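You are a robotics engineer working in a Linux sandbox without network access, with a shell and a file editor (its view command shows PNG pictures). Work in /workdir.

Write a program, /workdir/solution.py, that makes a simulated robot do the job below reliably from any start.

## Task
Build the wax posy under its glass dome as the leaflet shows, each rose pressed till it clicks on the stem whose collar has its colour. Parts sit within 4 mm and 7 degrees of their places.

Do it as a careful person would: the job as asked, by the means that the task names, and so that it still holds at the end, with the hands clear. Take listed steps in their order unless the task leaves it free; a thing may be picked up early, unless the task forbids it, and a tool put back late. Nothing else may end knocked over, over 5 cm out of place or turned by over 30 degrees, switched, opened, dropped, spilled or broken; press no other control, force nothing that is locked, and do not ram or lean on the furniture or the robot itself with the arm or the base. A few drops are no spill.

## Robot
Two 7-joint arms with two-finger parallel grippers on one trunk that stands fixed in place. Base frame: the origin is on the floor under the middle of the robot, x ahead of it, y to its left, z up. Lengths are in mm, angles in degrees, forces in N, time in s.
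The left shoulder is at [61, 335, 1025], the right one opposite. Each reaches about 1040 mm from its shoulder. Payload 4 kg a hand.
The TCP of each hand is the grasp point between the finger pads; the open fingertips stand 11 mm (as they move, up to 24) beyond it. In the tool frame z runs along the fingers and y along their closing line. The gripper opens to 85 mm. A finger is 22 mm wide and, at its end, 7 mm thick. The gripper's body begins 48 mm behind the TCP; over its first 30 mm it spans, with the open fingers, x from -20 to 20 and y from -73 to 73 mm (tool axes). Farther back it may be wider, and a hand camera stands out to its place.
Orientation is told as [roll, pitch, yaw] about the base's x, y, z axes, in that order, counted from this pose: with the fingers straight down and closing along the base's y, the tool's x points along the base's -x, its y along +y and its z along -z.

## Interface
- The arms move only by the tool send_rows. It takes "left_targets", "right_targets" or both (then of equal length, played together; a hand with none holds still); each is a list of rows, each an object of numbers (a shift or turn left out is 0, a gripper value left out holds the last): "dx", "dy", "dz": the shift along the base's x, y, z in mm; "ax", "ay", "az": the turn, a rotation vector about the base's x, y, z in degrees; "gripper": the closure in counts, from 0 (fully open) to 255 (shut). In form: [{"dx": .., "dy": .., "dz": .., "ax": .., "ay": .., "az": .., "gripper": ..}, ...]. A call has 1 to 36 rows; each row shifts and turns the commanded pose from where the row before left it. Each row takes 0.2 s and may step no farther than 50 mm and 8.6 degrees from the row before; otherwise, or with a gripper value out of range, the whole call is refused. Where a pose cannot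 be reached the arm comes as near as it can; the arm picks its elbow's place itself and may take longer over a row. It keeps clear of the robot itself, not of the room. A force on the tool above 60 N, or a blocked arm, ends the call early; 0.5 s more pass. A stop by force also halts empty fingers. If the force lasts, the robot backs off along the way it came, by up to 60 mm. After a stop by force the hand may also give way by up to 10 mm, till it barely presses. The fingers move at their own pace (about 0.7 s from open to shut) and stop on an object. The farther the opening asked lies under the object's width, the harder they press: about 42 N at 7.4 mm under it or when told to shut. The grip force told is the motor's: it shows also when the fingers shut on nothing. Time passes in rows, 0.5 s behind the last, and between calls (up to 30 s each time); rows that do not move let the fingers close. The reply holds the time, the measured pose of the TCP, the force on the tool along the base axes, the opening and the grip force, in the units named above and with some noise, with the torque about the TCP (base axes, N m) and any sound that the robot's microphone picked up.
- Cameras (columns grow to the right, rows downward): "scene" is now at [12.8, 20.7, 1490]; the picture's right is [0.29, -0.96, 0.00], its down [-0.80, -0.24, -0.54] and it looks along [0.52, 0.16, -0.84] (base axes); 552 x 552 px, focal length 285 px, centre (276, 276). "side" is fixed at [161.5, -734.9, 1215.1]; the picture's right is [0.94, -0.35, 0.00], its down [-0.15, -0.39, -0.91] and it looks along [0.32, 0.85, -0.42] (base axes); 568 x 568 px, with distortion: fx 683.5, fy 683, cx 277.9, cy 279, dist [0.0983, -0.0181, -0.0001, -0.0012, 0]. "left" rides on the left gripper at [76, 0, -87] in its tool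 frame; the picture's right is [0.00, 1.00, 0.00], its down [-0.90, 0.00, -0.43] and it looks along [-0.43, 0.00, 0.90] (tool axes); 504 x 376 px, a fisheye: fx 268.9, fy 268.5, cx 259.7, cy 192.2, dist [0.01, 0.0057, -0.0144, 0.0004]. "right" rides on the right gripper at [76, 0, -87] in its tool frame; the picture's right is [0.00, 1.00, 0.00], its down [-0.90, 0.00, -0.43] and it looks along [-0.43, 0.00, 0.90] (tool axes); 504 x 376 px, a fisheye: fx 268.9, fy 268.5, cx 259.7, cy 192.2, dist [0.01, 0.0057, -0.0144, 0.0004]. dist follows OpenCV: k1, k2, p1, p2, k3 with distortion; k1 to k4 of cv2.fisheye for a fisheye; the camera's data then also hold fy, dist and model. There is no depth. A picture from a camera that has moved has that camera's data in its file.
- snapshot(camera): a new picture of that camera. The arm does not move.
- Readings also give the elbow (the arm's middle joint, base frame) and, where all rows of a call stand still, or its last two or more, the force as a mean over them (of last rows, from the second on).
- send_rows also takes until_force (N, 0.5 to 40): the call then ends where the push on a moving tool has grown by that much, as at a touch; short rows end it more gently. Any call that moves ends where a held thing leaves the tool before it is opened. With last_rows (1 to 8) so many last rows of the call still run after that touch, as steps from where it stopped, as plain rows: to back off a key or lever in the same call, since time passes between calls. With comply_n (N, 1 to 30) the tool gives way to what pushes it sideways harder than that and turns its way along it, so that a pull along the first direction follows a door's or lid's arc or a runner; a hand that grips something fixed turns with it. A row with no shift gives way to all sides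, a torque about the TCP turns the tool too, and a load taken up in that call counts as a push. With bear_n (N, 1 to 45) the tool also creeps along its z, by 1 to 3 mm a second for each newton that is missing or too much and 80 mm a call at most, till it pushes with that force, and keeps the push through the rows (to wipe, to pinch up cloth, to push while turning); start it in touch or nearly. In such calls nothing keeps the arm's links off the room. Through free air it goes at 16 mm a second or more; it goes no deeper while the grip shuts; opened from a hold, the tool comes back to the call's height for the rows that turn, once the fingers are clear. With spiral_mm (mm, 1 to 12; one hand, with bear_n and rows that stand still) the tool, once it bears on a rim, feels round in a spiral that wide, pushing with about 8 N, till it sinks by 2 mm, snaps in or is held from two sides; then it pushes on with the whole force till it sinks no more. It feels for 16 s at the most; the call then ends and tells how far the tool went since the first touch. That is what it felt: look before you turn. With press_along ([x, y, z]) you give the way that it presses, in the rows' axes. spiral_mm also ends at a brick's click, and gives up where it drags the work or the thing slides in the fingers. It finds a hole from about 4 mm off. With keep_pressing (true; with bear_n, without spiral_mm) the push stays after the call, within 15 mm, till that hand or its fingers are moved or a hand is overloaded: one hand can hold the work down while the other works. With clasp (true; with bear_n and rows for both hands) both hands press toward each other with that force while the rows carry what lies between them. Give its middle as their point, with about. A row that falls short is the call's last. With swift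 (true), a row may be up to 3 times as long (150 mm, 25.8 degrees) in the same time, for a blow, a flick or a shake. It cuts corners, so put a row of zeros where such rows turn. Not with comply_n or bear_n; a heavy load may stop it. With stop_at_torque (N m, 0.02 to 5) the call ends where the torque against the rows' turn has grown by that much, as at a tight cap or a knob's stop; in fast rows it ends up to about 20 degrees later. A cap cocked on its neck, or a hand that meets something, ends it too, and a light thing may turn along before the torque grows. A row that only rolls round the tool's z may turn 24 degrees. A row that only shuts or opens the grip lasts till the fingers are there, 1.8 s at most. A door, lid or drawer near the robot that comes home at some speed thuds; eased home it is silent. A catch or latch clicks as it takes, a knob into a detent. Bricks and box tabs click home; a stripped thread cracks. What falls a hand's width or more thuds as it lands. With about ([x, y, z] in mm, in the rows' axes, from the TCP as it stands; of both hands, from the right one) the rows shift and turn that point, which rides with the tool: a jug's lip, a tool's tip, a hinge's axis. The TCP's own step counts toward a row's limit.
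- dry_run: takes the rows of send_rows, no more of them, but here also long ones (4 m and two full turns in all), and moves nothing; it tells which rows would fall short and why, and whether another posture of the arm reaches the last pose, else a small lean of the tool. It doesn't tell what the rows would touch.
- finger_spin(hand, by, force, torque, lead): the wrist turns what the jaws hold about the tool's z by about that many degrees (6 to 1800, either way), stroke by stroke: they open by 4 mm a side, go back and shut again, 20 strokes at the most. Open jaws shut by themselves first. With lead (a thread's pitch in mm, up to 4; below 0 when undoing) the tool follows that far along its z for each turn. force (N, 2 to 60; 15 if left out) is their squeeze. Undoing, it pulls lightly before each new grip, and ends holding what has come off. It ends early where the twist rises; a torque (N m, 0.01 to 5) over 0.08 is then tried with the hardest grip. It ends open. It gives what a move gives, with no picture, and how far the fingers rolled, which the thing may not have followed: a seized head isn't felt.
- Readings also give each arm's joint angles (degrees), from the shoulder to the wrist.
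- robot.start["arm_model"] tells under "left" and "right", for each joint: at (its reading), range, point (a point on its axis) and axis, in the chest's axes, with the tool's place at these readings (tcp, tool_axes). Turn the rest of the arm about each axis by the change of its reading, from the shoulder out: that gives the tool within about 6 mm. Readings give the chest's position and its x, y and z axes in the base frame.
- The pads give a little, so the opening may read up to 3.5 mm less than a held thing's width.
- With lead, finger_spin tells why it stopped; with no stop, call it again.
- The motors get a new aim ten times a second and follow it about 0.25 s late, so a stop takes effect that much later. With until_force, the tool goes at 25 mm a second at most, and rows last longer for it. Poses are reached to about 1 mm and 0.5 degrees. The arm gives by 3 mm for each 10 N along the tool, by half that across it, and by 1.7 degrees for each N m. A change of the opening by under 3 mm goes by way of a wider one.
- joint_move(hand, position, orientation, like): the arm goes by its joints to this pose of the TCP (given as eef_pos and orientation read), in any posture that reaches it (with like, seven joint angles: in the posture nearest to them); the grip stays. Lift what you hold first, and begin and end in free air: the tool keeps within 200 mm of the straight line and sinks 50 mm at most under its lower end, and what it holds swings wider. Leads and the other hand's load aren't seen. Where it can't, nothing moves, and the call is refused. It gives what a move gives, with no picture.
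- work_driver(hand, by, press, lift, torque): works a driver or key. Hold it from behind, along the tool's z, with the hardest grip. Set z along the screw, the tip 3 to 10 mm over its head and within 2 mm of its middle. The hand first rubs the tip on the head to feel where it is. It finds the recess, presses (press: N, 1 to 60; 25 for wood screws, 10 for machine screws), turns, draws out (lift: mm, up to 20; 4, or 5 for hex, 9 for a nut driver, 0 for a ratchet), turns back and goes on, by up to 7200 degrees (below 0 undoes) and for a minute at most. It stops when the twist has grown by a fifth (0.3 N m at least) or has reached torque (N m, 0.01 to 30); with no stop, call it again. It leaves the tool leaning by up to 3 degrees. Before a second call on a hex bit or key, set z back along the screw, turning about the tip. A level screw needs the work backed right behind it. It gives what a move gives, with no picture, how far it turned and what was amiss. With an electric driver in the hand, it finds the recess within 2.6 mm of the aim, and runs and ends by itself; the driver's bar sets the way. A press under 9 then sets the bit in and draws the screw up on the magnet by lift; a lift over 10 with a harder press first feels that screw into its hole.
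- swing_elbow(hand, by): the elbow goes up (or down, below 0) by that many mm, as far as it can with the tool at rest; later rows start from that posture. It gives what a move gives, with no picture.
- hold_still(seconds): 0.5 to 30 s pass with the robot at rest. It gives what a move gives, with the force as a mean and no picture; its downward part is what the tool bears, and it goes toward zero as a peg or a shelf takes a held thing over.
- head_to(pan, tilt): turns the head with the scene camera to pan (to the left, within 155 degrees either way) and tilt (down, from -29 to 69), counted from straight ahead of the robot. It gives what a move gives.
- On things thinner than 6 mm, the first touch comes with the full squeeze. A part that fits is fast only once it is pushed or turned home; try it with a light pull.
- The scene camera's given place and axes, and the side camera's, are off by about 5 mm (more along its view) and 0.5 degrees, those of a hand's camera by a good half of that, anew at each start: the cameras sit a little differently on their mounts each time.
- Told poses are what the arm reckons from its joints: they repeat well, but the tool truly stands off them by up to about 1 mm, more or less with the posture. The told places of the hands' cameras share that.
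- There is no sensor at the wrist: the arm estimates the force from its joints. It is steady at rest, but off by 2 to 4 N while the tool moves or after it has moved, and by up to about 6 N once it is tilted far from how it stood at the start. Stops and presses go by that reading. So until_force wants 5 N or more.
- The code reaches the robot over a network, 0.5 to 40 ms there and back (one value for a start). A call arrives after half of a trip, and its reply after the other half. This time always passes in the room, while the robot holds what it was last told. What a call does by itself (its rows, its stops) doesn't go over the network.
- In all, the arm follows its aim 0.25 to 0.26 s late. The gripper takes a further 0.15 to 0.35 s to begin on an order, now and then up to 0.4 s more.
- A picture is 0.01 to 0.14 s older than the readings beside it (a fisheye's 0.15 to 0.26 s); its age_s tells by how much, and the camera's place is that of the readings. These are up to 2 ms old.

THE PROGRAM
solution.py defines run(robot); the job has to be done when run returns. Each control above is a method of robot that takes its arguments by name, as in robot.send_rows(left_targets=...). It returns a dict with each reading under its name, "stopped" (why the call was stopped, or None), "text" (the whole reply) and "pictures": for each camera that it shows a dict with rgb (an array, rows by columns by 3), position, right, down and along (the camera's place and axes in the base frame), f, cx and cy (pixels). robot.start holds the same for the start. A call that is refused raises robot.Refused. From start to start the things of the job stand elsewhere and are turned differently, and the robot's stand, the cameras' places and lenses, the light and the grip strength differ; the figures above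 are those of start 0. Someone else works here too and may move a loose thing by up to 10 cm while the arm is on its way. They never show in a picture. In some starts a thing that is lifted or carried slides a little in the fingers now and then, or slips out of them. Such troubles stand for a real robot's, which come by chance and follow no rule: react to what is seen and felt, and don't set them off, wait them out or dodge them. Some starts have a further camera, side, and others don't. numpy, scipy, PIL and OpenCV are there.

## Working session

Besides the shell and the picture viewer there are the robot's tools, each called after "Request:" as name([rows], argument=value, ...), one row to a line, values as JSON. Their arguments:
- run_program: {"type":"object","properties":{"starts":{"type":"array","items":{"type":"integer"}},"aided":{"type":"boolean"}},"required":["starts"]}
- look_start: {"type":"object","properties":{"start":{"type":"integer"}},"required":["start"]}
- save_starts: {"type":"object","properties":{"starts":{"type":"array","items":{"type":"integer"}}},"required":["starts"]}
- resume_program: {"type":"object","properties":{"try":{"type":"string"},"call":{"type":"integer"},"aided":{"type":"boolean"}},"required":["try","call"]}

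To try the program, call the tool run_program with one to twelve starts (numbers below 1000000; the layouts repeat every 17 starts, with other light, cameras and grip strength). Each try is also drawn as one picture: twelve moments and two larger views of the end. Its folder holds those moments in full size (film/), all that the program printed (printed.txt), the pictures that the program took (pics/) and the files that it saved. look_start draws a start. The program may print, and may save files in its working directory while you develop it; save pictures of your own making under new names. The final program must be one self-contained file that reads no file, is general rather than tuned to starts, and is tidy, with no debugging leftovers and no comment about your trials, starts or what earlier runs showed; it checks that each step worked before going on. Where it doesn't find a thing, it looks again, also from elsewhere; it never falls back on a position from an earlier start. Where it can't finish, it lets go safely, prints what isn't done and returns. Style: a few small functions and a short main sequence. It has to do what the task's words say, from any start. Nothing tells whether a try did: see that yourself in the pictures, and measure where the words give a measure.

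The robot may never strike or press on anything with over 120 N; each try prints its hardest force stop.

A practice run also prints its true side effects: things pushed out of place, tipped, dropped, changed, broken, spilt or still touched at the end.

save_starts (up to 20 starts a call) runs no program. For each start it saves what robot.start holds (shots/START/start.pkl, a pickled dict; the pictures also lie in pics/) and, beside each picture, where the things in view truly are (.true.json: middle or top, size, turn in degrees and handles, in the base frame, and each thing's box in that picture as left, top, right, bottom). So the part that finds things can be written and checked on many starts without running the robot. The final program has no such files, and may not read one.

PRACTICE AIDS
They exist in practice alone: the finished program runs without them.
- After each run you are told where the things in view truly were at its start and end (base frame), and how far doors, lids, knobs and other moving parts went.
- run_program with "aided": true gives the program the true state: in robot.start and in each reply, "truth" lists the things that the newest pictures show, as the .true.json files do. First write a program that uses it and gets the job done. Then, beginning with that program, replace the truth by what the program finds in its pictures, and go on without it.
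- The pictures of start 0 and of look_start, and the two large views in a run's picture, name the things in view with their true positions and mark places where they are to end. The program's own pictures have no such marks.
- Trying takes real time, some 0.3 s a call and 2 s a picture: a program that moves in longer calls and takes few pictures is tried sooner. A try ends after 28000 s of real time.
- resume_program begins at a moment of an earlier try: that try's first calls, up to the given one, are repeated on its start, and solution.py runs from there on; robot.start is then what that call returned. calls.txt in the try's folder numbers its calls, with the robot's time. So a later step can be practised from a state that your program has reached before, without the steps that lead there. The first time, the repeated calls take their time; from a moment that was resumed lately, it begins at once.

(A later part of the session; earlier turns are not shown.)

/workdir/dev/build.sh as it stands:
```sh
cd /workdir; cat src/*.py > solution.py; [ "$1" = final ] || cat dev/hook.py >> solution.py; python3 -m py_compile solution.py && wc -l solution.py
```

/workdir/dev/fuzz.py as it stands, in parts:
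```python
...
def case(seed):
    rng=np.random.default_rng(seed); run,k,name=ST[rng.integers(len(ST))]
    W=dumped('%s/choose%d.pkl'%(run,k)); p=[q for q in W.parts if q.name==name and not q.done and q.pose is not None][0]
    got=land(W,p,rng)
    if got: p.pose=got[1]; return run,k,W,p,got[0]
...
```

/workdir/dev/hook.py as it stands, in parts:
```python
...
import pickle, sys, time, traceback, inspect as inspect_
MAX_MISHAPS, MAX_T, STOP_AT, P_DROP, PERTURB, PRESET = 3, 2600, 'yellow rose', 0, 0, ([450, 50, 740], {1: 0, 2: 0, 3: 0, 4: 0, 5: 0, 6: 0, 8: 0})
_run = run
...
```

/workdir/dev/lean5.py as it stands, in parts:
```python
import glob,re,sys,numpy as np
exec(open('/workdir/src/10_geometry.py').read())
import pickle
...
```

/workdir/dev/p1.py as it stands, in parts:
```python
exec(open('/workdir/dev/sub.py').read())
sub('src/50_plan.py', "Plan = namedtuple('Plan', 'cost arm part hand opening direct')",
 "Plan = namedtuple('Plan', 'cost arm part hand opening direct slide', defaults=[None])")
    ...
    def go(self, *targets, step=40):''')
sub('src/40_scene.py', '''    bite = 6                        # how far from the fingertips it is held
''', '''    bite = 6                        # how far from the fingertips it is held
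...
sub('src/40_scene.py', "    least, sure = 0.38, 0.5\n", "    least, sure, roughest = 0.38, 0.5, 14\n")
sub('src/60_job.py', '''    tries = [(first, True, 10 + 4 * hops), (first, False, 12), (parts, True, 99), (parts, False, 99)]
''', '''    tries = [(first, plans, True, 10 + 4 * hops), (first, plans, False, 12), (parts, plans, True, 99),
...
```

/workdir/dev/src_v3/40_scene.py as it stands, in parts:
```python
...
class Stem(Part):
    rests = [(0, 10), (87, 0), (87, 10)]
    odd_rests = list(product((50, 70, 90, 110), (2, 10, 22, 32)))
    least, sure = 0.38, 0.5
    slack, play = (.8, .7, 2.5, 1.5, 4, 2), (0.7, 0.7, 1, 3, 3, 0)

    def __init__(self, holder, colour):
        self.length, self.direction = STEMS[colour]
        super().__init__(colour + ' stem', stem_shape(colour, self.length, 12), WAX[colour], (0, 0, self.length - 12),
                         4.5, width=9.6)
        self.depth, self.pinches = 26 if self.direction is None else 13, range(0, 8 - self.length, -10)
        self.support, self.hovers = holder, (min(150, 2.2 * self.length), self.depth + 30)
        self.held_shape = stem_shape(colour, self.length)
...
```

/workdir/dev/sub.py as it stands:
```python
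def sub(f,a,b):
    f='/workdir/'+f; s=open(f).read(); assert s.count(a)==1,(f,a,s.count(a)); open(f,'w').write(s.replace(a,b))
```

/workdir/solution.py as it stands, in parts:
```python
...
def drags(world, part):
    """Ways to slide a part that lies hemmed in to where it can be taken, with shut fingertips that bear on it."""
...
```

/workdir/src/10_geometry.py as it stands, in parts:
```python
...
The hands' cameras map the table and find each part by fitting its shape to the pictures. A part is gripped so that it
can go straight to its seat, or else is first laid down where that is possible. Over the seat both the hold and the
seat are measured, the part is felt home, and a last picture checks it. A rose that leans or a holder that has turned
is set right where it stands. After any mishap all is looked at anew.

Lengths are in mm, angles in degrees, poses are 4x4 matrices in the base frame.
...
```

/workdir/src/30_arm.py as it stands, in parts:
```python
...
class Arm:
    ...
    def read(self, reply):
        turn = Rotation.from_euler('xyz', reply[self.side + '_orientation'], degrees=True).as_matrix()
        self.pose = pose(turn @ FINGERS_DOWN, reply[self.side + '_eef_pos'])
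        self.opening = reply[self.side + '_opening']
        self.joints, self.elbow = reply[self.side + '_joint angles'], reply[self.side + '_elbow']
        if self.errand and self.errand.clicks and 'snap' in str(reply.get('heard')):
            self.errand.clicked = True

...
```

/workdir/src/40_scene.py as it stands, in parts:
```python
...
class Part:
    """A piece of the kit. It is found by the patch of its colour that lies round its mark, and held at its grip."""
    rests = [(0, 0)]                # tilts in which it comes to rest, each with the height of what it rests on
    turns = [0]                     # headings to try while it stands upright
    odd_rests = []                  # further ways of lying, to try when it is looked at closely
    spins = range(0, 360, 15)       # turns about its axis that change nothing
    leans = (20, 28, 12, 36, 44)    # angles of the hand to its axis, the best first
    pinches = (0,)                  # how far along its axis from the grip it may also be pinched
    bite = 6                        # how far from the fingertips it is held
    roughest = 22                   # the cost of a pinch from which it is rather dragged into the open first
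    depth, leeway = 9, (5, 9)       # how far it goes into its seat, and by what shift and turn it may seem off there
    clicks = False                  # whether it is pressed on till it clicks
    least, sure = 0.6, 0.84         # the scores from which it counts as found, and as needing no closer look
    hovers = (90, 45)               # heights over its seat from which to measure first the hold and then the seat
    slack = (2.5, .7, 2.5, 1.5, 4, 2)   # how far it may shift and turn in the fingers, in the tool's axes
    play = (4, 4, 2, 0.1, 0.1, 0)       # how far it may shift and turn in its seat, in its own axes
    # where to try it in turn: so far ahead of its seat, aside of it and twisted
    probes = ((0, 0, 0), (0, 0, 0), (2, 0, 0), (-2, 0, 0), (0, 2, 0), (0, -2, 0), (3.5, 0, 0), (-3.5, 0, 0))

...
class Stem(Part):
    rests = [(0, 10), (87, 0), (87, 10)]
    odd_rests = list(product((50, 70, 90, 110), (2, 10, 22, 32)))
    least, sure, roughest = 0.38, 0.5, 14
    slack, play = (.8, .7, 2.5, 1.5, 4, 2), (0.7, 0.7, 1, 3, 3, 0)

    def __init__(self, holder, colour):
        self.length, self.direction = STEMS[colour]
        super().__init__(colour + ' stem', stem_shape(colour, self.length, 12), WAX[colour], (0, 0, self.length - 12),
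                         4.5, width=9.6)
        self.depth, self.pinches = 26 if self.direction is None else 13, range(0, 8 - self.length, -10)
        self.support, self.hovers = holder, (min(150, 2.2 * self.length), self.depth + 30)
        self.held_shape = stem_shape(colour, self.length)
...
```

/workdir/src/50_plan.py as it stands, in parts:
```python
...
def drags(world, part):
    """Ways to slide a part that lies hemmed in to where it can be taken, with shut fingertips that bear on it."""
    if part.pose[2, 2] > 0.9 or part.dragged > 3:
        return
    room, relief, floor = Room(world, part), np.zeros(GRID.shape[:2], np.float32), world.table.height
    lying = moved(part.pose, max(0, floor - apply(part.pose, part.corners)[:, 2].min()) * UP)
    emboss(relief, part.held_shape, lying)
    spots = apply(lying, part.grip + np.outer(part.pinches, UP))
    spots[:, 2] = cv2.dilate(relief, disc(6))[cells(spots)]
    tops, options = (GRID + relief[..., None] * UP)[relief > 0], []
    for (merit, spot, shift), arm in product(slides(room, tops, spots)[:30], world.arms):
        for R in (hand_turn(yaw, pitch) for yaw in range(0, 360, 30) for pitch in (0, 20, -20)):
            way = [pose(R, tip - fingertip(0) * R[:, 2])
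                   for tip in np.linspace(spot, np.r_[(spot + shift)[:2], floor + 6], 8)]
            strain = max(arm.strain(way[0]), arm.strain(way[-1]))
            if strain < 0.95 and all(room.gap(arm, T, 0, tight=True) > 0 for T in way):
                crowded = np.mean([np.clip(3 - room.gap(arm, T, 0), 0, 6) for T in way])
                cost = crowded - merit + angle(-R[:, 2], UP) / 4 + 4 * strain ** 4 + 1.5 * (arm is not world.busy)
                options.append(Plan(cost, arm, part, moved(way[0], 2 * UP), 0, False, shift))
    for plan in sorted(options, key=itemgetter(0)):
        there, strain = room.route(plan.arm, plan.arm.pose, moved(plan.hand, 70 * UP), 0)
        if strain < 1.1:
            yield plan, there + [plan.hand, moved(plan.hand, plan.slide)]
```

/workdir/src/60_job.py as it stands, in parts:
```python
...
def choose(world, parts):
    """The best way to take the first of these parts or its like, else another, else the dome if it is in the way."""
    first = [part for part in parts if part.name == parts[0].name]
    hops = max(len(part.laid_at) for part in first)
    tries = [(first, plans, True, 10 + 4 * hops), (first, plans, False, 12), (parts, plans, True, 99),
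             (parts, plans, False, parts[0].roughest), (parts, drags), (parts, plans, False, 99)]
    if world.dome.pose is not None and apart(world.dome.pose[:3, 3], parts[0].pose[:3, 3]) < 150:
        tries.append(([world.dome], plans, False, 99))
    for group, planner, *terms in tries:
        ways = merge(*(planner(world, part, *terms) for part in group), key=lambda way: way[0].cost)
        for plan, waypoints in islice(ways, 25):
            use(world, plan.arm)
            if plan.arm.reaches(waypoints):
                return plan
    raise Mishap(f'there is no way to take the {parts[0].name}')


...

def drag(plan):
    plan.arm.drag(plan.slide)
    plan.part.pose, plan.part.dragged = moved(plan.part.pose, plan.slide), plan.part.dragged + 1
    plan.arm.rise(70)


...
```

```bash
cd /workdir; cut -c1-260 runs/041_start24192/trace.txt | grep -v "  look" | grep -v "  dry" | sed -n '1,70p'
```

```text
 849.3 SURVEY table 740.0 mounts [array([-3.3,  1.6, -6.5,  0.1,  0.1, -0.2]), array([-0.8,  1.2, -3.4,  0.1, -0.2,  0.2])] cpu 19
 849.3      pink stem 0.60  at [ 490.8 -106.   744.1] tilt 87 ERR [-1.2 -0.   0.1] true tilt 87 yaw 159.0
 849.3      yellow rose 0.63 ODD at [ 630.3 -255.   757. ] tilt 0 ERR [-1.7 -0.  -0. ] true tilt 0 yaw -63.0
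 849.3      red rose 1.00  at [316.6 -22.7 757. ] tilt 0 ERR [-0.4  0.3  0. ] true tilt 0 yaw 163.0
 849.3      pink rose 0.99  at [ 329.5 -249.1  757. ] tilt 0 ERR [-0.5 -0.1 -0. ] true tilt 0 yaw -52.0
 849.3      white rose 1.00  at [489.5 259.7 757. ] tilt 0 ERR [-0.5  0.7  0. ] true tilt 0 yaw -36.0
 849.3      dome 0.94  at [429.3 386.5 831.8] tilt 0 ERR [-1.7 -0.5  0.8] true tilt 0 yaw -145.0
 849.3 PLAN 1 pink stem right ROUGH cost -19.2 [ 487.2 -117.4  777.2  -90.     0.     0. ] open 0 lean 87 cpu 11.4
 886.4   still True score 0.78/0.60 moved [ 1.  -0.4  0. ] at [ 491.5 -106.3  744.1] tilt 87 ERR [-0.5 -0.3  0.1] true tilt 87 yaw 159.0
 889.3   still True score 0.77/0.60 moved [-0.   0.2  0. ] at [ 491.2 -106.   744.1] tilt 87 ERR [-0.8  0.   0.1] true tilt 87 yaw 159.0
 891.3   touch left 1.5
 899.0   DRAG [ 7.8 44.3  0. ] moved [ 9.3 44.3 -6.4] tip z 745.2 clock: 899.0 | left_eef_pos: [390.6, 550.0, 1000.1] | left_orientation: [-0.1, -0.3, 90.1] | left_ft_force: [0.5, -0.3, -0.4] | left_wrist_torque: [0.14, 0.15, 0.03] | left_opening: 24.8 | left_
 915.7 INSPECT pink stem score 0.70 at [493.  -98.7 744.1] tilt 87 ERR [-1.   0.3  0.1] true tilt 87 yaw 160.0 cpu 3
 915.7 PLAN 2 pink stem right ROUGH cost -20.1 [ 492.4 -100.6  773.2  -90.     0.     0. ] open 0 lean 87 cpu 12.6
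 938.9   still True score 0.79/0.70 moved [-0.1 -0.1 -0. ] at [492.8 -98.8 744.1] tilt 87 ERR [-1.2  0.2  0.1] true tilt 87 yaw 160.0
 941.8   still True score 0.79/0.70 moved [0. 0. 0.] at [492.8 -98.8 744.1] tilt 87 ERR [-1.2  0.2  0.1] true tilt 87 yaw 160.0
 951.5   DRAG [ 0. 30.  0.] moved [ 0.6 29.  -3.4] tip z 745.3 clock: 951.5 | left_eef_pos: [390.5, 550.0, 1000.1] | left_orientation: [-0.1, -0.3, 90.1] | left_ft_force: [-0.1, -0.2, 0.4] | left_wrist_torque: [0.05, 0.04, 0.15] | left_opening: 24.8 | left_fin
1011.8 INSPECT pink stem score 0.78 at [491.6 -91.1 744.1] tilt 87 ERR [-0.4 -0.1  0.1] true tilt 87 yaw 161.0 cpu 18
1011.8 PLAN 3 pink stem right ROUGH cost -20.7 [ 487.5 -102.3  777.2  -90.     0.     0. ] open 0 lean 87 cpu 12.1
1032.8   still True score 0.78/0.78 moved [-0.  -0.1  0. ] at [491.1 -91.  744.1] tilt 87 ERR [-0.9 -0.   0.1] true tilt 87 yaw 161.0
1035.7   still True score 0.81/0.78 moved [ 0.4 -0.2  0. ] at [491.4 -91.2 744.1] tilt 87 ERR [-0.6 -0.2  0.1] true tilt 87 yaw 161.0
1045.4   DRAG [ 5.2 29.5  0. ] moved [ 6.1 28.5 -3.7] tip z 749.1 clock: 1045.4 | left_eef_pos: [390.5, 549.9, 1000.1] | left_orientation: [-0.1, -0.3, 90.1] | left_ft_force: [-0.5, 1.1, 0.4] | left_wrist_torque: [-0.11, -0.02, -0.11] | left_opening: 24.8 | le
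1063.4 INSPECT pink stem score 0.70 at [498.  -63.8 743.8] tilt 88 ERR [ 0.  -0.8 -0.2] true tilt 87 yaw 161.0 cpu 2
1063.4 PLAN 4 pink stem right ROUGH cost 11.1 [ 503.9  -46.8  764.8 -105.     0.     0. ] open 18 lean 88 cpu 7.9
1080.7   still True score 0.85/0.70 moved [-0.6  0.1  0. ] at [497.5 -63.7 743.8] tilt 88 ERR [-0.5 -0.7 -0.2] true tilt 87 yaw 161.0
1083.7   still True score 0.83/0.70 moved [0.3 0.  0. ] at [497.7 -63.6 743.8] tilt 88 ERR [-0.3 -0.6 -0.2] true tilt 87 yaw 161.0
1086.8   take True opening 4.7 F [-0.6, -0.2, 1.0]
1105.8   feel left -0.6 of 13 xy [0.2 1.4]  steps [2.8 2.5 2.6 2.1 2.3 2.9 2.8 2.6 2.1 2.3 1.7] Fz [0 0 3]
1108.3   laid down [ 410.4  180.1  834.1 -175.7   -0.1    1.4]
1131.0 INSPECT pink stem score 0.76 at [391.4 178.9 744.1] tilt 87 ERR [-0.6 -0.1  0.1] true tilt 87 yaw 95.0 cpu 2
1138.8 PLAN 5 pink stem right ROUGH cost 2.3 [ 369.5  177.   764.8 -180.     0.     0. ] open 22 lean 87 cpu 10.3
1158.2   still True score 0.83/0.76 moved [ 0.5  0.3 -0. ] at [391.9 179.  744.1] tilt 87 ERR [-0.1 -0.   0.1] true tilt 87 yaw 95.0
1161.1   still True score 0.85/0.76 moved [ 0.1  0.  -0. ] at [392.  179.  744.1] tilt 87 ERR [-0.   0.   0.1] true tilt 87 yaw 95.0
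1164.2   take True opening 9.6 F [2.1, -0.9, 1.6]
1176.9   feel left 0.1 of 13 xy [0.5 0.7]  steps [2.6 3.1 2.4 2.2 2.5 2.4 2.7 2.2 2.5 2.7] Fz [1 1 1]
1179.3   laid down [ 430.6  209.8  835.4 -185.1   -0.2   -0.3]
1201.5 INSPECT pink stem score 0.73 at [450.9 208.5 744.1] tilt 87 ERR [-1.1  0.5  0.1] true tilt 87 yaw 85.0 cpu 2
1208.8 PLAN 6 pink stem right direct cost 7.9 [ 415.6  211.9  760.3 -185.5   -5.7  -58.7] open 23 lean 28 cpu 0.3
1221.7   still True score 0.85/0.73 moved [-0.8  0.3 -0. ] at [450.1 208.6 744.1] tilt 87 ERR [-1.9  0.6  0.1] true tilt 87 yaw 85.0
1224.6   still True score 0.85/0.73 moved [ 0.  -0.1 -0. ] at [450.1 208.6 744.1] tilt 87 ERR [-1.9  0.6  0.1] true tilt 87 yaw 85.0
1228.3   take True opening 9.6 F [-0.8, 3.2, 0.4]
1237.7   refresh holder share 0.68 presence 0.85 moved [-1.3  0.7 -0.9] at [448.7  50.7 773.1] tilt 0 yaw 1 ERR [-1.3  1.7 -0.9] true tilt 0 yaw 151.0
1237.7   hold share 0.88 moved [-0.1 -0.9  1.2] [-1.6  0.6  1.5] at [478.8  50.6 946.7] tilt 3 ERR [-0.2  0.6  0.7] true tilt 3 yaw 10.0
1240.8   refresh holder share 0.62 presence 0.86 moved [ 0.  -0.2  0.8] at [448.8  50.5 773.8] tilt 0 yaw 1 ERR [-1.2  1.5 -0.2] true tilt 0 yaw 151.0
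1248.0   feel left 0.9 of 13 xy [0.1 0.3]  steps [2.5 2.3 2.9 2.2 2.4 2.2 0.1] Fz [2 2 6]
1248.9   slid False share 0.64 [-0.   0.2  1.1] [ 0.1 -0.4 -0.1] at [478.1  51.3 798.8] tilt 0 ERR [0.1 0.3 0.8] true tilt 0 yaw 10.0
1252.1   refresh holder share 0.60 presence 0.85 moved [-0.1  0.2  0.3] at [448.6  50.7 774.2] tilt 0 yaw 2 ERR [-0.4  0.7  0.2] true tilt 0 yaw 151.0
1252.1   refresh pink stem share 0.55 presence 0.74 moved [ 0.  -0.  -0.2] at [477.8  51.2 798. ] tilt 1 ERR [-0.2  1.2 -0. ] true tilt 0 yaw 10.0
1262.7    elbow 59
1273.7 INSPECT yellow rose score 0.89 at [ 633.7 -254.5  757. ] tilt 0 ERR [ 1.7  0.5 -0. ] true tilt 0 yaw -63.0 cpu 2
```

```bash
cd /workdir; python3 - <<'EOF'
exec(open('/workdir/dev/sub.py').read())
sub('dev/hook.py', "([450, 50, 740], {1: 0, 2: 0, 3: 0, 4: 0, 5: 0, 6: 0, 8: 0})", "([450, 0, 740], {1: 0, 2: 0, 3: 0, 4: 0, 5: 0, 7: 0, 8: 0})")
sub('src/50_plan.py', "part.dragged > 3", "part.dragged > 5")
EOF
sh dev/build.sh; sed -n '586,593p' runs/037_start202568/calls.txt;  head -590 runs/037_start202568/calls.txt | grep -c snapshot; ls runs/037_start202568/pics | grep png | sort -n | grep -v '^000' | grep -n '6[0-9][0-9]_'
```

```text
1834 solution.py
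586 666.0 s snapshot
587 667.2 s send_rows
588 668.2 s send_rows
589 669.1 s send_rows
590 669.1 s snapshot
591 679.5 s send_rows
592 683.6 s send_rows
593 684.4 s send_rows
82
77:600_right.png
78:603_right.png
79:613_right.png
80:616_right.png
81:634_right.png
82:638_right.png
83:650_left.png
84:653_left.png
85:669_left.png
86:675_left.png
87:681_left.png
88:687_left.png
89:696_right.png
```

Request:
resume_program(try="037_start202568", call=590, aided=true)

```text
start 202568: the program ran to its end; ended at 976 s after 226 calls; force stops 0; side effects: none; picture: runs/042_start202568/film.png
truly, at the start (base frame, mm): green stem holder middle [297.0, 162.0, 756.0], turned 55.0 degrees; short stem middle [461.0, -126.0, 771.0], turned -95.0 degrees; medium stem middle [455.0, -206.0, 777.0], turned -95.0 degrees; long stem middle [458.0, -166.0, 784.0], turned -95.0 degrees; tall stem middle [452.0, -246.0, 798.0], turned -95.0 degrees; wax leaf middle [417.0, -323.0, 743.0], turned -87.0 degrees; wax leaf middle [302.0, 69.0, 743.0], turned 68.0 degrees; wax leaf middle [515.0, -127.0, 748.0], turned 86.0 degrees; glass dome middle [459.0, 285.0, 831.0], turned -99.0 degrees; yellow wax rose middle [275.0, -206.0, 757.0], turned -18.0 degrees; red wax rose middle [341.0, -297.0, 757.0], turned 114.0 degrees; pink wax rose middle [305.0, -111.0, 757.0], turned -88.0 degrees; white wax rose middle [313.0, -35.0, 757.0], turned 49.0 degrees; leaf rest middle [531.0, -194.0, 751.0], turned -89.0 degrees; stem rest middle [457.0, -186.0, 752.0], turned -95.0 degrees; leaflet middle [635.0, -22.0, 888.0], turned -92.0 degrees
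truly, at the end (base frame, mm): green stem holder middle [449.0, 0.0, 774.0], turned 32.0 degrees; short stem middle [436.0, -26.0, 785.0], turned -123.0 degrees; medium stem middle [434.0, 25.0, 791.0], turned -149.0 degrees; long stem middle [480.0, 0.0, 798.0], turned -49.0 degrees; tall stem middle [449.0, 0.0, 812.0], turned -48.0 degrees; wax leaf middle [471.0, -34.0, 787.0], turned -148.0 degrees; wax leaf middle [410.0, -1.0, 787.0], turned 92.0 degrees; wax leaf middle [468.0, 35.0, 787.0], turned -27.0 degrees; glass dome middle [459.0, 285.0, 831.0], turned -99.0 degrees; yellow wax rose middle [275.0, -206.0, 757.0], turned -18.0 degrees; red wax rose middle [341.0, -297.0, 757.0], turned 114.0 degrees; pink wax rose middle [305.0, -111.0, 757.0], turned -88.0 degrees; white wax rose middle [313.0, -35.0, 757.0], turned 49.0 degrees; walnut base middle [450.0, 0.0, 753.0], turned -90.0 degrees; leaflet middle [635.0, -22.0, 888.0], turned -92.0 degrees; stem rest middle [455.0, -187.0, 752.0], turned -95.0 degrees
ABORTED
t=976
```

```bash
cd /workdir; cut -c1-220 runs/042_start202568/trace.txt | grep -v "  look" | grep -v "  dry" | sed -n '1,60p'
```

```text
 738.0 SURVEY table 740.0 mounts [array([-3.1, -0.6,  2.4, -0.2, -0. , -0.1]), array([  3.8,   2.2, -12. ,  -0.2,  -0.1,  -0.7])] cpu 12
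 738.0      red stem 0.58  at [474.8 -75.4 744.2] tilt 87 ERR [-1.2 -0.4  0.2] true tilt 87 yaw 123.0
 738.0      yellow rose 0.91  at [ 275.3 -206.   757. ] tilt 0 ERR [ 0.3  0.  -0. ] true tilt 0 yaw -18.0
 738.0      red rose 0.99  at [ 341.5 -297.2  757. ] tilt 0 ERR [ 0.5 -0.2  0. ] true tilt 0 yaw 114.0
 738.0      pink rose 1.00  at [ 305.7 -111.9  757. ] tilt 0 ERR [ 0.7 -0.9 -0. ] true tilt 0 yaw -88.0
 738.0      white rose 1.00  at [312.9 -34.4 757. ] tilt 0 ERR [-0.1  0.6 -0. ] true tilt 0 yaw 49.0
 738.0      dome 0.92  at [458.4 285.7 831.8] tilt 0 ERR [-0.6  0.7  0.8] true tilt 0 yaw -99.0
 738.0 PLAN 1 red stem right ROUGH cost -23.2 [ 462.3  -84.5  777.2 -120.     0.     0. ] open 0 lean 87 cpu 12.1
 769.5   still True score 0.82/0.58 moved [ 0.2  0.8 -0. ] at [475.1 -74.7 744.2] tilt 87 ERR [-0.9  0.3  0.2] true tilt 87 yaw 123.0
 772.5   still True score 0.80/0.58 moved [ 0.1 -0.1 -0. ] at [475.1 -74.7 744.2] tilt 87 ERR [-0.9  0.3  0.2] true tilt 87 yaw 123.0
 782.4   DRAG [ 28.2 -10.3   0. ] moved [ 26.5  -9.1 -13.2] tip z 739.7 clock: 782.4 | left_eef_pos: [390.5, 549.3, 999.6] | left_orientation: [0.0, -0.1, 89.8] | left_ft_force: [-0.1, -0.4, -0.7] | left_wrist_torque: [-
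 800.4 INSPECT red stem score 0.77 at [485.4 -78.  744.2] tilt 87 ERR [-0.6 -0.   0.2] true tilt 87 yaw -51.0 cpu 1
 800.4 PLAN 2 red stem right ROUGH cost -18.3 [ 481.2  -81.5  774.2 -240.     0.     0. ] open 0 lean 87 cpu 12.8
 826.2    elbow 54
 827.9   still True score 0.80/0.77 moved [ 0.1  0.5 -0. ] at [485.7 -77.7 744.2] tilt 87 ERR [-0.3  0.3  0.2] true tilt 87 yaw -51.0
 830.9   still True score 0.63/0.77 moved [-0.1  0.3 -0. ] at [486.5 -78.7 744.2] tilt 87 ERR [ 0.5 -0.7  0.2] true tilt 87 yaw -51.0
 840.7   DRAG [11.5 -9.6  0. ] moved [10.9 -9.6 -3.3] tip z 746.1 clock: 840.7 | left_eef_pos: [390.3, 549.3, 999.7] | left_orientation: [-0.1, -0.1, 89.8] | left_ft_force: [-0.7, 0.4, -0.9] | left_wrist_torque: [-0.2, -
 861.5 INSPECT red stem score 0.76 at [491.5 -84.8 744.2] tilt 87 ERR [-0.5  0.2  0.2] true tilt 87 yaw 140.0 cpu 2
 876.9 PLAN 3 red stem left ROUGH cost 4.4 [480.3 -95.9 765.6  45.   10.6 -10.6] open 22 lean 72 cpu 8.5
 887.6   still True score 0.75/0.76 moved [1.  0.7 0. ] at [492.6 -84.2 744.2] tilt 87 ERR [0.6 0.8 0.2] true tilt 87 yaw 140.0
 890.6   still True score 0.75/0.76 moved [ 0.1 -0.   0. ] at [492.7 -84.2 744.2] tilt 87 ERR [0.7 0.8 0.2] true tilt 87 yaw 140.0
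 894.0   take True opening 9.6 F [-1.3, -0.2, 2.6]
 911.6   feel left -0.5 of 13 xy [ 0.5 -0.5]  steps [1.9 2.8 2.9 2.3 1.8 3.3 2.  2.8 2.4 2.6] Fz [0 1 0]
 914.9   laid down [370.8 119.  837.3  59.9  13.4  -7.5]
 931.0 INSPECT red stem score 0.78 at [378.7 132.8 744.2] tilt 87 ERR [-0.3  0.8  0.2] true tilt 87 yaw 169.0 cpu 2
 931.0 PLAN 4 red stem left direct cost 9.1 [364.8 109.7 762.  239.   43.7 -26.3] open 23 lean 36 cpu 0.1
 944.2    elbow 40
 945.9   still True score 0.92/0.78 moved [ 0.1 -0.3 -0. ] at [378.9 132.4 744.2] tilt 87 ERR [-0.1  0.4  0.2] true tilt 87 yaw 169.0
 948.8   still True score 0.92/0.78 moved [ 0.  -0.1  0. ] at [378.9 132.3 744.2] tilt 87 ERR [-0.1  0.3  0.2] true tilt 87 yaw 169.0
 950.9   touch left 2.2
 952.8   take True opening 9.6 F [-1.4, 0.0, 5.9]
 961.6   refresh holder share 0.66 presence 0.84 moved [-1.8  0.1 -0.3] at [448.2   0.1 773.7] tilt 0 yaw 2 ERR [-0.8  0.1 -0.3] true tilt 0 yaw 32.0
 961.6   hold share 0.64 moved [-0.1  0.1  1.5] [-0.6 -0.7  0.8] at [435.3  24.6 911.3] tilt 1 ERR [-0.7 -0.4  0.3] true tilt 2 yaw -152.0
 964.3   refresh holder share 0.72 presence 0.85 moved [-0.  -1.1  0.3] at [448.2  -1.  774. ] tilt 0 yaw 2 ERR [-0.8 -1.   0. ] true tilt 0 yaw 32.0
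 972.1   feel left 0.1 of 13 xy [0.3 0.1]  steps [2.9 2.4 2.5 2.3 2.1 2.9 1.2] Fz [2 2 2]
 973.0   slid False share 0.51 [ 0.   0.4 -0.4] [ 0.4  0.4 -0.6] at [433.   23.9 791.7] tilt 0 ERR [-1.  -0.1  0.7] true tilt 1 yaw -149.0
 976.1   refresh holder share 0.69 presence 0.84 moved [-0.3  0.1  0.1] at [447.9  -0.9 774.1] tilt 0 yaw 2 ERR [-1.1 -0.9  0.1] true tilt 0 yaw 32.0
 976.1   refresh red stem share 0.50 presence 0.76 moved [-0.  -0.  -0.1] at [432.6  23.8 791.5] tilt 0 ERR [-1.4 -1.2  0.5] true tilt 0 yaw -149.0
```

```bash
cd /workdir; grep -h "PLAN.*ROUGH" runs/0[2-3]*/trace.txt -H | awk '{for(i=1;i<=NF;i++) if($i=="cost") c=$(i+1); if (c+0>=13) print}' | cut -c1-130 | sed 's#runs/##; s#/trace.txt##' | tail -40; cat dev/fuzz.py | head -50
```

```text
024_start59:1026.0 PLAN 14 leaf left ROUGH cost 30.0 [ 606.3 -106.6  793.8   18.2   19.8  -25.3] open 27 lean 54 cp
024_start59:1052.2 PLAN 16 leaf right ROUGH cost 30.6 [602.2 -91.3 779.  -28.4   3.1 -18.9] open 44 lean 66 cpu 16.
024_start59:1102.2 PLAN 19 leaf right ROUGH cost 29.5 [603.9 -88.  780.4 -28.4   3.1 -18.9] open 35 lean 70 cpu 17.
024_start59:1125.3 PLAN 20 leaf right ROUGH cost 27.0 [602.5 -88.4 786.3 -43.4  -1.9 -19. ] open 36 lean 73 cpu 17.
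024_start59:1153.5 PLAN 22 leaf right ROUGH cost 31.6 [ 611.4 -101.2  789.8    1.6   12.1  -14.8] open 39 lean 55 c
024_start59:1187.4 PLAN 23 leaf right ROUGH cost 28.0 [600.8 -94.4 784.5 -58.4  -6.7 -17.9] open 27 lean 75 cpu 18.
024_start59:1218.9 PLAN 25 leaf right ROUGH cost 30.6 [602.4 -89.  779.  -28.4   3.1 -18.9] open 44 lean 66 cpu 18.
024_start59:1243.1 PLAN 26 leaf right ROUGH cost 25.9 [599.8 -82.3 785.8 -73.4 -11.1 -15.5] open 26 lean 77 cpu 16.
024_start59:1267.3 PLAN 27 leaf right ROUGH cost 32.5 [612.3 -90.9 788.6   1.6  12.1 -14.8] open 39 lean 56 cpu 22.
024_start59:1369.2 PLAN 29 leaf right ROUGH cost 16.9 [594.7 -99.3 797.1 -75.    3.1 -11.6] open 36 lean 67 cpu 18.
024_start59:1406.6 PLAN 30 leaf right ROUGH cost 30.0 [602.9 -71.  788.8 -73.4 -11.1 -15.5] open 22 lean 82 cpu 16.
024_start59:1584.5 PLAN 33 leaf right ROUGH cost 31.4 [ 611.4 -101.5  789.3    1.6   12.1  -14.8] open 39 lean 55 c
024_start60: 481.6 PLAN 6 leaf right ROUGH cost 25.6 [ 640.8 -118.1  776.1 -300.    26.   -15. ] open 22 lean 115 c
025_start24: 395.3 PLAN 5 leaf right ROUGH cost 18.0 [503.6 -67.7 772.3 -31.6  17.9   6.7] open 40 lean 99 cpu 12.7
025_start24: 653.3 PLAN 8 leaf left ROUGH cost 24.8 [424.8 179.8 767.1 135.   21.2  21.2] open 28 lean 146 cpu 8.3
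025_start24: 708.7 PLAN 9 leaf left ROUGH cost 18.3 [338.5 296.9 766.6  90.   45.   -0. ] open 27 lean 160 cpu 11.4
025_start24: 732.5 PLAN 10 leaf left ROUGH cost 18.7 [340.3 286.3 763.5 270.   60.   -0. ] open 27 lean 175 cpu 12.
025_start24: 753.4 PLAN 11 leaf left ROUGH cost 19.3 [340.4 297.  766.6 270.   45.   -0. ] open 27 lean 160 cpu 11.
025_start25: 443.4 PLAN 6 leaf left ROUGH cost 37.0 [608.8 -93.8 766.7   0.    0.  -30. ] open 59 lean 102 cpu 8.4
025_start25: 493.8 PLAN 7 leaf left ROUGH cost 20.1 [438.9 165.4 763.2  60.   39.  -22.5] open 27 lean 158 cpu 12.2
025_start26: 474.7 PLAN 6 leaf left ROUGH cost 20.6 [659.5 -91.3 768.6  15.    3.9 -14.5] open 38 lean 97 cpu 10.8
025_start41:1004.6 PLAN 16 white rose left ROUGH cost 24.7 [513.5 188.9 784.3 105.   29.    7.8] open 48 lean 99 cp
025_start41:1184.1 PLAN 18 white rose left ROUGH cost 37.0 [515.6 189.4 784.3 105.   29.    7.8] open 43 lean 94 cp
025_start71: 290.6 PLAN 4 leaf right ROUGH cost 16.0 [ 804.7 -297.   762.9 -120.    39.   -22.5] open 43 lean 47 cp
026_start399605: 261.2 PLAN 4 leaf right ROUGH cost 28.3 [ 802.5 -293.   760.4 -145.    33.7  -31.7] open 56 lean 4
026_start590691: 702.2 PLAN 8 leaf right ROUGH cost 18.6 [ 641.4 -118.7  776.1 -300.    26.   -15. ] open 22 lean 1
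026_start726605: 450.3 PLAN 6 leaf left ROUGH cost 38.8 [608.3 -93.4 767.4   0.    0.  -30. ] open 59 lean 104 cpu 
026_start726605: 521.3 PLAN 7 leaf right ROUGH cost 21.5 [ 336.2  150.5  763.9 -180.    -0.   -45. ] open 27 lean 1
026_start824490: 391.0 PLAN 5 leaf right ROUGH cost 14.9 [503.5 -68.1 772.4 -31.6  17.9   6.7] open 40 lean 99 cpu 
026_start886095: 401.8 PLAN 6 leaf right ROUGH cost 15.3 [ 654.7 -274.4  770.1  -13.4    7.9  -17.4] open 36 lean 8
027_start126294: 870.7 PLAN 12 pink stem right ROUGH cost 23.6 [517.9  -9.9 765.6 -75.  -14.5  -3.9] open 27 lean 7
027_start126294: 910.9 PLAN 13 pink stem right ROUGH cost 20.5 [521.8  -8.6 764.8 -60.    0.    0. ] open 28 lean 8
027_start126294: 950.4 PLAN 14 pink stem right ROUGH cost 17.5 [525.    1.6 765.7 -60.  -13.   -7.5] open 21 lean 7
027_start126294:1072.7 PLAN 15 pink stem right ROUGH cost 15.8 [530.3  24.3 765.1 -45.  -10.6 -10.6] open 38 lean 7
027_start522753: 273.6 PLAN 4 leaf right ROUGH cost 25.4 [ 806.1 -292.7  760.2  -41.8  -12.   -29.8] open 47 lean 9
027_start864684: 637.9 PLAN 6 leaf right ROUGH cost 29.1 [444.4  25.2 802.6 -75.   14.5   3.9] open 17 lean 75 cpu 
027_start864684: 868.6 PLAN 9 leaf right ROUGH cost 19.7 [ 325.3   96.9  760.9 -195.   -15.5  -58. ] open 28 lean 1
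027_start864684:1299.5 PLAN 15 white stem right ROUGH cost 18.3 [ 410.  -275.2  766.4  -90.   -15.     0. ] open 17
027_start967712: 567.8 PLAN 7 leaf right ROUGH cost 16.2 [ 647.3 -272.8  769.3  -13.4    7.9  -17.4] open 36 lean 8
039_start185066: 672.1 PLAN 1 leaf right ROUGH cost 28.6 [488.4 -14.5 781.  -75.   43.5  11.6] open 33 lean 84 cpu 
# random landings on flat ground: can the planner bring the part to its seat?
exec(open('/workdir/dev/w.py').read())
import re
def stages():
    out=[]
    for run in sorted(os.listdir('/workdir/runs')):
        if run[:3] in ('021','023'):
            seen=set()
            for l in open('/workdir/runs/%s/trace.txt'%run):
                m=re.search(r'PLAN (\d+) (.*) (left|right) direct',l)
                if m and m[2] not in ('holder','dome'): out.append((run,int(m[1]),m[2]))
    return out
def land(W,p,rng):
    room=Room(W,p); a,b=p.pose[:3,3],W.base.pose[:3,3]
    for _ in range(500):
        spot=a+(b-a)*rng.random()+rng.normal(0,70,3)
        tilt=rng.choice({'l':[73,-115],'m':[87],'e':[60,60,180]}['l' if p.name=='leaf' else p.name[-1]])
        floor=room.relief[cells(spot)]
        if floor>W.table.height+11 or floor<W.table.height-1: continue
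        T=p.resting(tilt,rng.uniform(0,360),spot,floor); C=apply(T,p.corners); C=np.vstack([C,(C+C.mean(0))/2,C.mean(0)])
        if (C[:,2]>room.relief[cells(C)]-0.5).all() and room.relief[cells(C.mean(0))]==floor and W.table.holds(C).all() and (floor>W.table.height+1 or W.table.bare[cells(C.mean(0))]): return tilt,T
def first_plan(W,p):
    for direct,limit in ((True,10+4*len(p.laid_at)),(False,12),(True,99),(False,99)):
        got=next(plans(W,p,direct,limit),None)
        if got: return got
def chain_(W,p,n=5):
    out=[]
    for k in range(n):
        got=first_plan(W,p)
        if not got: return out+['NONE']
        pl,way=got; hold=inverse(pl.hand)@p.pose; T=way[-1]@hold
        out.append('%s%s%.0f'%(pl.arm.side[0],'d' if pl.direct else 'R',pl.cost))
        if pl.direct: return out
        W.busy=pl.arm; pl.arm.pose=moved(way[-1],70*UP); p.laid_at.append(apply(T,p.mark))
        if p.name=='leaf': p.pose=p.resting(73 if T[2,1]<0.3 else -115,heading(T[:3,0]),apply(T,p.mark),W.table.height)
        else: p.pose=p.resting(87 if 'stem' in p.name else 0 if T[2,2]>0.97 else 60,heading(T[:3,2])-90,apply(T,p.mark),W.table.height)
    return out+['LOOP']
def case(seed):
    rng=np.random.default_rng(seed); run,k,name=ST[rng.integers(len(ST))]
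    W=dumped('%s/choose%d.pkl'%(run,k)); p=[q for q in W.parts if q.name==name and not q.done and q.pose is not None][0]
    got=land(W,p,rng)
    if got: p.pose=got[1]; return run,k,W,p,got[0]
ST=stages()
if __name__=='__main__':
    for seed in (map(int,sys.argv[2:]) if sys.argv[1]=='s' else range(int(sys.argv[1]),int(sys.argv[2]))):
        c=case(seed)
        if not c: continue
        run,k,W,p,tilt=c; t0=time.time(); at=apply(p.pose,p.mark).round()
        print(seed,run,k,p.name,tilt,at,' '.join(chain_(W,p)),'%.0fs'%(time.time()-t0),flush=True)
```

```bash
cd /workdir; python3 - <<'EOF'
exec(open('/workdir/dev/sub.py').read())
sub('src/40_scene.py', "    roughest = 22                   # the cost of a pinch from which it is rather dragged into the open first\n", "")
sub('src/40_scene.py', "    least, sure, roughest = 0.38, 0.5, 14\n", "    least, sure = 0.38, 0.5\n")
sub('src/60_job.py', '''    """The best way to take the first of these parts or its like, else another, else the dome if it is in the way."""
''', '''    """The best way to take the first of these parts or its like, else another, else the dome if it is in the way.

    A stem, or a part that has often been missed, is rather dragged into the open than pinched in a tight spot.
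    """
''')
sub('src/60_job.py', '''    tries = [(first, plans''', '''    delicate = any(isinstance(part, Stem) or len(part.missed_at) > 2 for part in parts)
    tries = [(first, plans''')
sub('src/60_job.py', "(parts, plans, False, parts[0].roughest)", "(parts, plans, False, 14 if delicate else 99)")
sub('src/10_geometry.py', '''can go straight to its seat, or else is first laid down where that is possible. Over the seat both the hold and the
seat are measured, the part is felt home, and a last picture checks it. A rose that leans or a holder that has turned
is set right where it stands. After any mishap all is looked at anew.
''', '''can go straight to its seat, or else is first dragged or laid to where that is possible. Over the seat both the hold
and the seat are measured, the part is felt home, and a last picture checks it. A rose that leans or a holder that has
turned is set right where it stands. After any mishap all is looked at anew.
''')
sub('src/60_job.py', '''def drag(plan):
''', '''def drag(plan):
    """Slides the part along; where it has got to is seen before it is taken."""
''')
sub('dev/hook.py', "= 3, 2600, 'yellow rose', 0, 0, ([450, 0, 740], {1: 0, 2: 0, 3: 0, 4: 0, 5: 0, 7: 0, 8: 0})", "= 6, 2600, None, 0.15, 0, None")
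EOF
sh dev/build.sh final; awk 'length>120{print FILENAME": "FNR}' solution.py; python3 -m py_compile solution.py; diff dev/solution_v3.py solution.py
cat > dev/fuzz2.py <<'EOF'
exec(open('/workdir/dev/fuzz.py').read().split("if __name__=='__main__':")[0])
for seed in range(int(sys.argv[1]), int(sys.argv[2])):
    c = case(seed)
    if not c: continue
    run,k,W,p,tilt = c; t0=time.time()
    got = next(drags(W,p), None)
    print(seed, p.name, tilt, got and (got[0].arm.side, '%.0f' % got[0].cost, got[0].slide.round()), '%.0fs' % (time.time()-t0), flush=True)
EOF
(timeout 100 python3 dev/fuzz2.py 0 40 > /tmp/f1 2>&1 & timeout 100 python3 dev/fuzz2.py 40 80 > /tmp/f2 2>&1; wait); cat /tmp/f1 /tmp/f2 | grep -v None; grep -c None /tmp/f1 /tmp/f2
```

```text
1700 solution.py
4,6c4,6
< can go straight to its seat, or else is first laid down where that is possible. Over the seat both the hold and the
< seat are measured, the part is felt home, and a last picture checks it. A rose that leans or a holder that has turned
< is set right where it stands. After any mishap all is looked at anew.
---
> can go straight to its seat, or else is first dragged or laid to where that is possible. Over the seat both the hold
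> and the seat are measured, the part is felt home, and a last picture checks it. A rose that leans or a holder that has
> turned is set right where it stands. After any mishap all is looked at anew.
528a529,533
>     def drag(self, shift):
>         """Bears lightly on what lies under the fingertips and slides it along."""
>         rows = [{}] * 6 + self.rows(self.path(self.pose, [moved(self.pose, shift)], 5, 5, least=30))
>         self.call(self.robot.send_rows, **{self.side + '_targets': rows}, bear_n=6)
> 
589c594
<         self.score, self.merit, self.grasps_tried, self.missed_at, self.laid_at = 0, 0, [], [], []
---
>         self.score, self.merit, self.dragged, self.grasps_tried, self.missed_at, self.laid_at = 0, 0, 0, [], [], []
969c974
< Plan = namedtuple('Plan', 'cost arm part hand opening direct')
---
> Plan = namedtuple('Plan', 'cost arm part hand opening direct slide', defaults=[None])
1200a1206,1245
> def slides(room, tops, spots):
>     """Spots on a part and shifts that bring it into the open while the points of its top pass freely; best first."""
>     level, options = room.relief - room.world.table.height, []
>     free, inside = clearance(abs(level) < 1), clearance(level > -1)
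>     for direction, length in product(range(0, 360, 10), range(15, 130, 15)):
>         shifts = np.linspace(0, length * toward(direction), 15)[:, None]
>         hits = (room.relief[cells(tops + shifts)] > tops[:, 2] - 2).mean(1)
>         gain = min(25, free[cells(spots + shifts[-1])].max()) - free[cells(spots)].max()
>         if gain > 5 and hits.max() < hits[0] + 0.15 and inside[cells(tops + shifts[-1])].min() > 12:
>             lanes = np.minimum(free[cells(spots + shifts)], 14).mean(0)
>             options += [(gain + lane - length / 10 - 20 * hits.mean(), spot, shifts[-1, 0])
>                         for lane, spot in zip(lanes, spots)]
>     return best_first(options)
> 
> 
> def drags(world, part):
>     """Ways to slide a part that lies hemmed in to where it can be taken, with shut fingertips that bear on it."""
>     if part.pose[2, 2] > 0.9 or part.dragged > 5:
>         return
>     room, relief, floor = Room(world, part), np.zeros(GRID.shape[:2], np.float32), world.table.height
>     lying = moved(part.pose, max(0, floor - apply(part.pose, part.corners)[:, 2].min()) * UP)
>     emboss(relief, part.held_shape, lying)
>     spots = apply(lying, part.grip + np.outer(part.pinches, UP))
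>     spots[:, 2] = cv2.dilate(relief, disc(6))[cells(spots)]
>     tops, options = (GRID + relief[..., None] * UP)[relief > 0], []
>     for (merit, spot, shift), arm in product(slides(room, tops, spots)[:30], world.arms):
>         for R in (hand_turn(yaw, pitch) for yaw in range(0, 360, 30) for pitch in (0, 20, -20)):
>             way = [pose(R, tip - fingertip(0) * R[:, 2])
>                    for tip in np.linspace(spot, np.r_[(spot + shift)[:2], floor + 6], 8)]
>             strain = max(arm.strain(way[0]), arm.strain(way[-1]))
>             if strain < 0.95 and all(room.gap(arm, T, 0, tight=True) > 0 for T in way):
>                 crowded = np.mean([np.clip(3 - room.gap(arm, T, 0), 0, 6) for T in way])
>                 cost = crowded - merit + angle(-R[:, 2], UP) / 4 + 4 * strain ** 4 + 1.5 * (arm is not world.busy)
>                 options.append(Plan(cost, arm, part, moved(way[0], 2 * UP), 0, False, shift))
>     for plan in sorted(options, key=itemgetter(0)):
>         there, strain = room.route(plan.arm, plan.arm.pose, moved(plan.hand, 70 * UP), 0)
>         if strain < 1.1:
>             yield plan, there + [plan.hand, moved(plan.hand, plan.slide)]
> 
> 
1368c1413,1416
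<     """The best way to take the first of these parts or its like, else another, else the dome if it is in the way."""
---
>     """The best way to take the first of these parts or its like, else another, else the dome if it is in the way.
> 
>     A stem, or a part that has often been missed, is rather dragged into the open than pinched in a tight spot.
>     """
1371c1419,1421
<     tries = [(first, True, 10 + 4 * hops), (first, False, 12), (parts, True, 99), (parts, False, 99)]
---
>     delicate = any(isinstance(part, Stem) or len(part.missed_at) > 2 for part in parts)
>     tries = [(first, plans, True, 10 + 4 * hops), (first, plans, False, 12), (parts, plans, True, 99),
>              (parts, plans, False, 14 if delicate else 99), (parts, drags), (parts, plans, False, 99)]
1373,1375c1423,1425
<         tries.append(([world.dome], False, 99))
<     for group, direct, limit in tries:
<         ways = merge(*(plans(world, part, direct, limit) for part in group), key=lambda way: way[0].cost)
---
>         tries.append(([world.dome], plans, False, 99))
>     for group, planner, *terms in tries:
>         ways = merge(*(planner(world, part, *terms) for part in group), key=lambda way: way[0].cost)
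1393,1394c1443,1444
< def take(world, plan):
<     """Looks at the part twice on the way down and grips it; tells whether it is held. A rose that clicks is left."""
---
> def approach(world, plan):
>     """Brings the hand down to the part, looking at it twice on the way; tells whether the hand has arrived."""
1408a1459,1464
>     return True
> 
> 
> def take(plan):
>     """Grips the part and tells whether it is held. A rose that clicks is left."""
>     arm, part = plan.arm, plan.part
1418a1475,1481
> def drag(plan):
>     """Slides the part along; where it has got to is seen before it is taken."""
>     plan.arm.drag(plan.slide)
>     plan.part.pose, plan.part.dragged = moved(plan.part.pose, plan.slide), plan.part.dragged + 1
>     plan.arm.rise(70)
> 
> 
1587,1588c1650,1654
<     if take(world, plan):
<         return (put if plan.direct else lay_down)(world, plan.arm)
---
>     if approach(world, plan):
>         if plan.slide is not None:
>             return drag(plan)
>         if take(plan):
>             return (put if plan.direct else lay_down)(world, plan.arm)
/tmp/all.py:1127: RuntimeWarning: overflow encountered in multiply
  return CELL * cv2.distanceTransform(np.uint8(mask), cv2.DIST_L2, 5)
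11 white stem 87 ('right', '-15', array([-8., 44.,  0.])) 3s
17 yellow stem 87 ('left', '-6', array([ -0., -75.,   0.])) 2s
32 pink rose 60 ('left', '-20', array([  8., -13.,   0.])) 5s
/tmp/all.py:1127: RuntimeWarning: overflow encountered in multiply
  return CELL * cv2.distanceTransform(np.uint8(mask), cv2.DIST_L2, 5)
41 red stem 87 ('right', '-21', array([ 3., 15.,  0.])) 6s
43 red stem 87 ('right', '-19', array([-3., 15.,  0.])) 6s
44 white stem 87 ('left', '-26', array([-15., -26.,   0.])) 5s
45 red rose 60 ('right', '-19', array([  8., -13.,   0.])) 5s
47 pink rose 60 ('right', '-30', array([-30.,   0.,   0.])) 6s
49 pink rose 60 ('left', '-27', array([-45.,   0.,   0.])) 5s
52 white stem 87 ('right', '-31', array([-28.,  10.,   0.])) 3s
55 white stem 87 ('right', '-32', array([-26.,  15.,   0.])) 3s
58 pink stem 87 ('right', '-18', array([ 0., 45.,  0.])) 5s
62 yellow stem 87 ('right', '-26', array([-5., 14.,  0.])) 5s
72 yellow stem 87 ('right', '-20', array([ 10., -11.,   0.])) 2s
/tmp/f1:37
/tmp/f2:29
```

```bash
cd /workdir; cp solution.py dev/solution_v4.py; rm -rf dev/src_v4; cp -r src dev/src_v4; grep -c "development hooks" solution.py; tail -12 solution.py
```

```text
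0
        except Mishap as mishap:
            print(f'The hands are not clear yet, as {mishap}.')


def run(robot):
    world = World(robot)
    for parts in world.steps:
        if not install(world, parts):
            break
    withdraw(world)
    missing = [part.name for part in world.parts[1:] if not part.done]
    print('Not done: ' + ', '.join(missing) if missing else 'The posy stands under its dome.')
```

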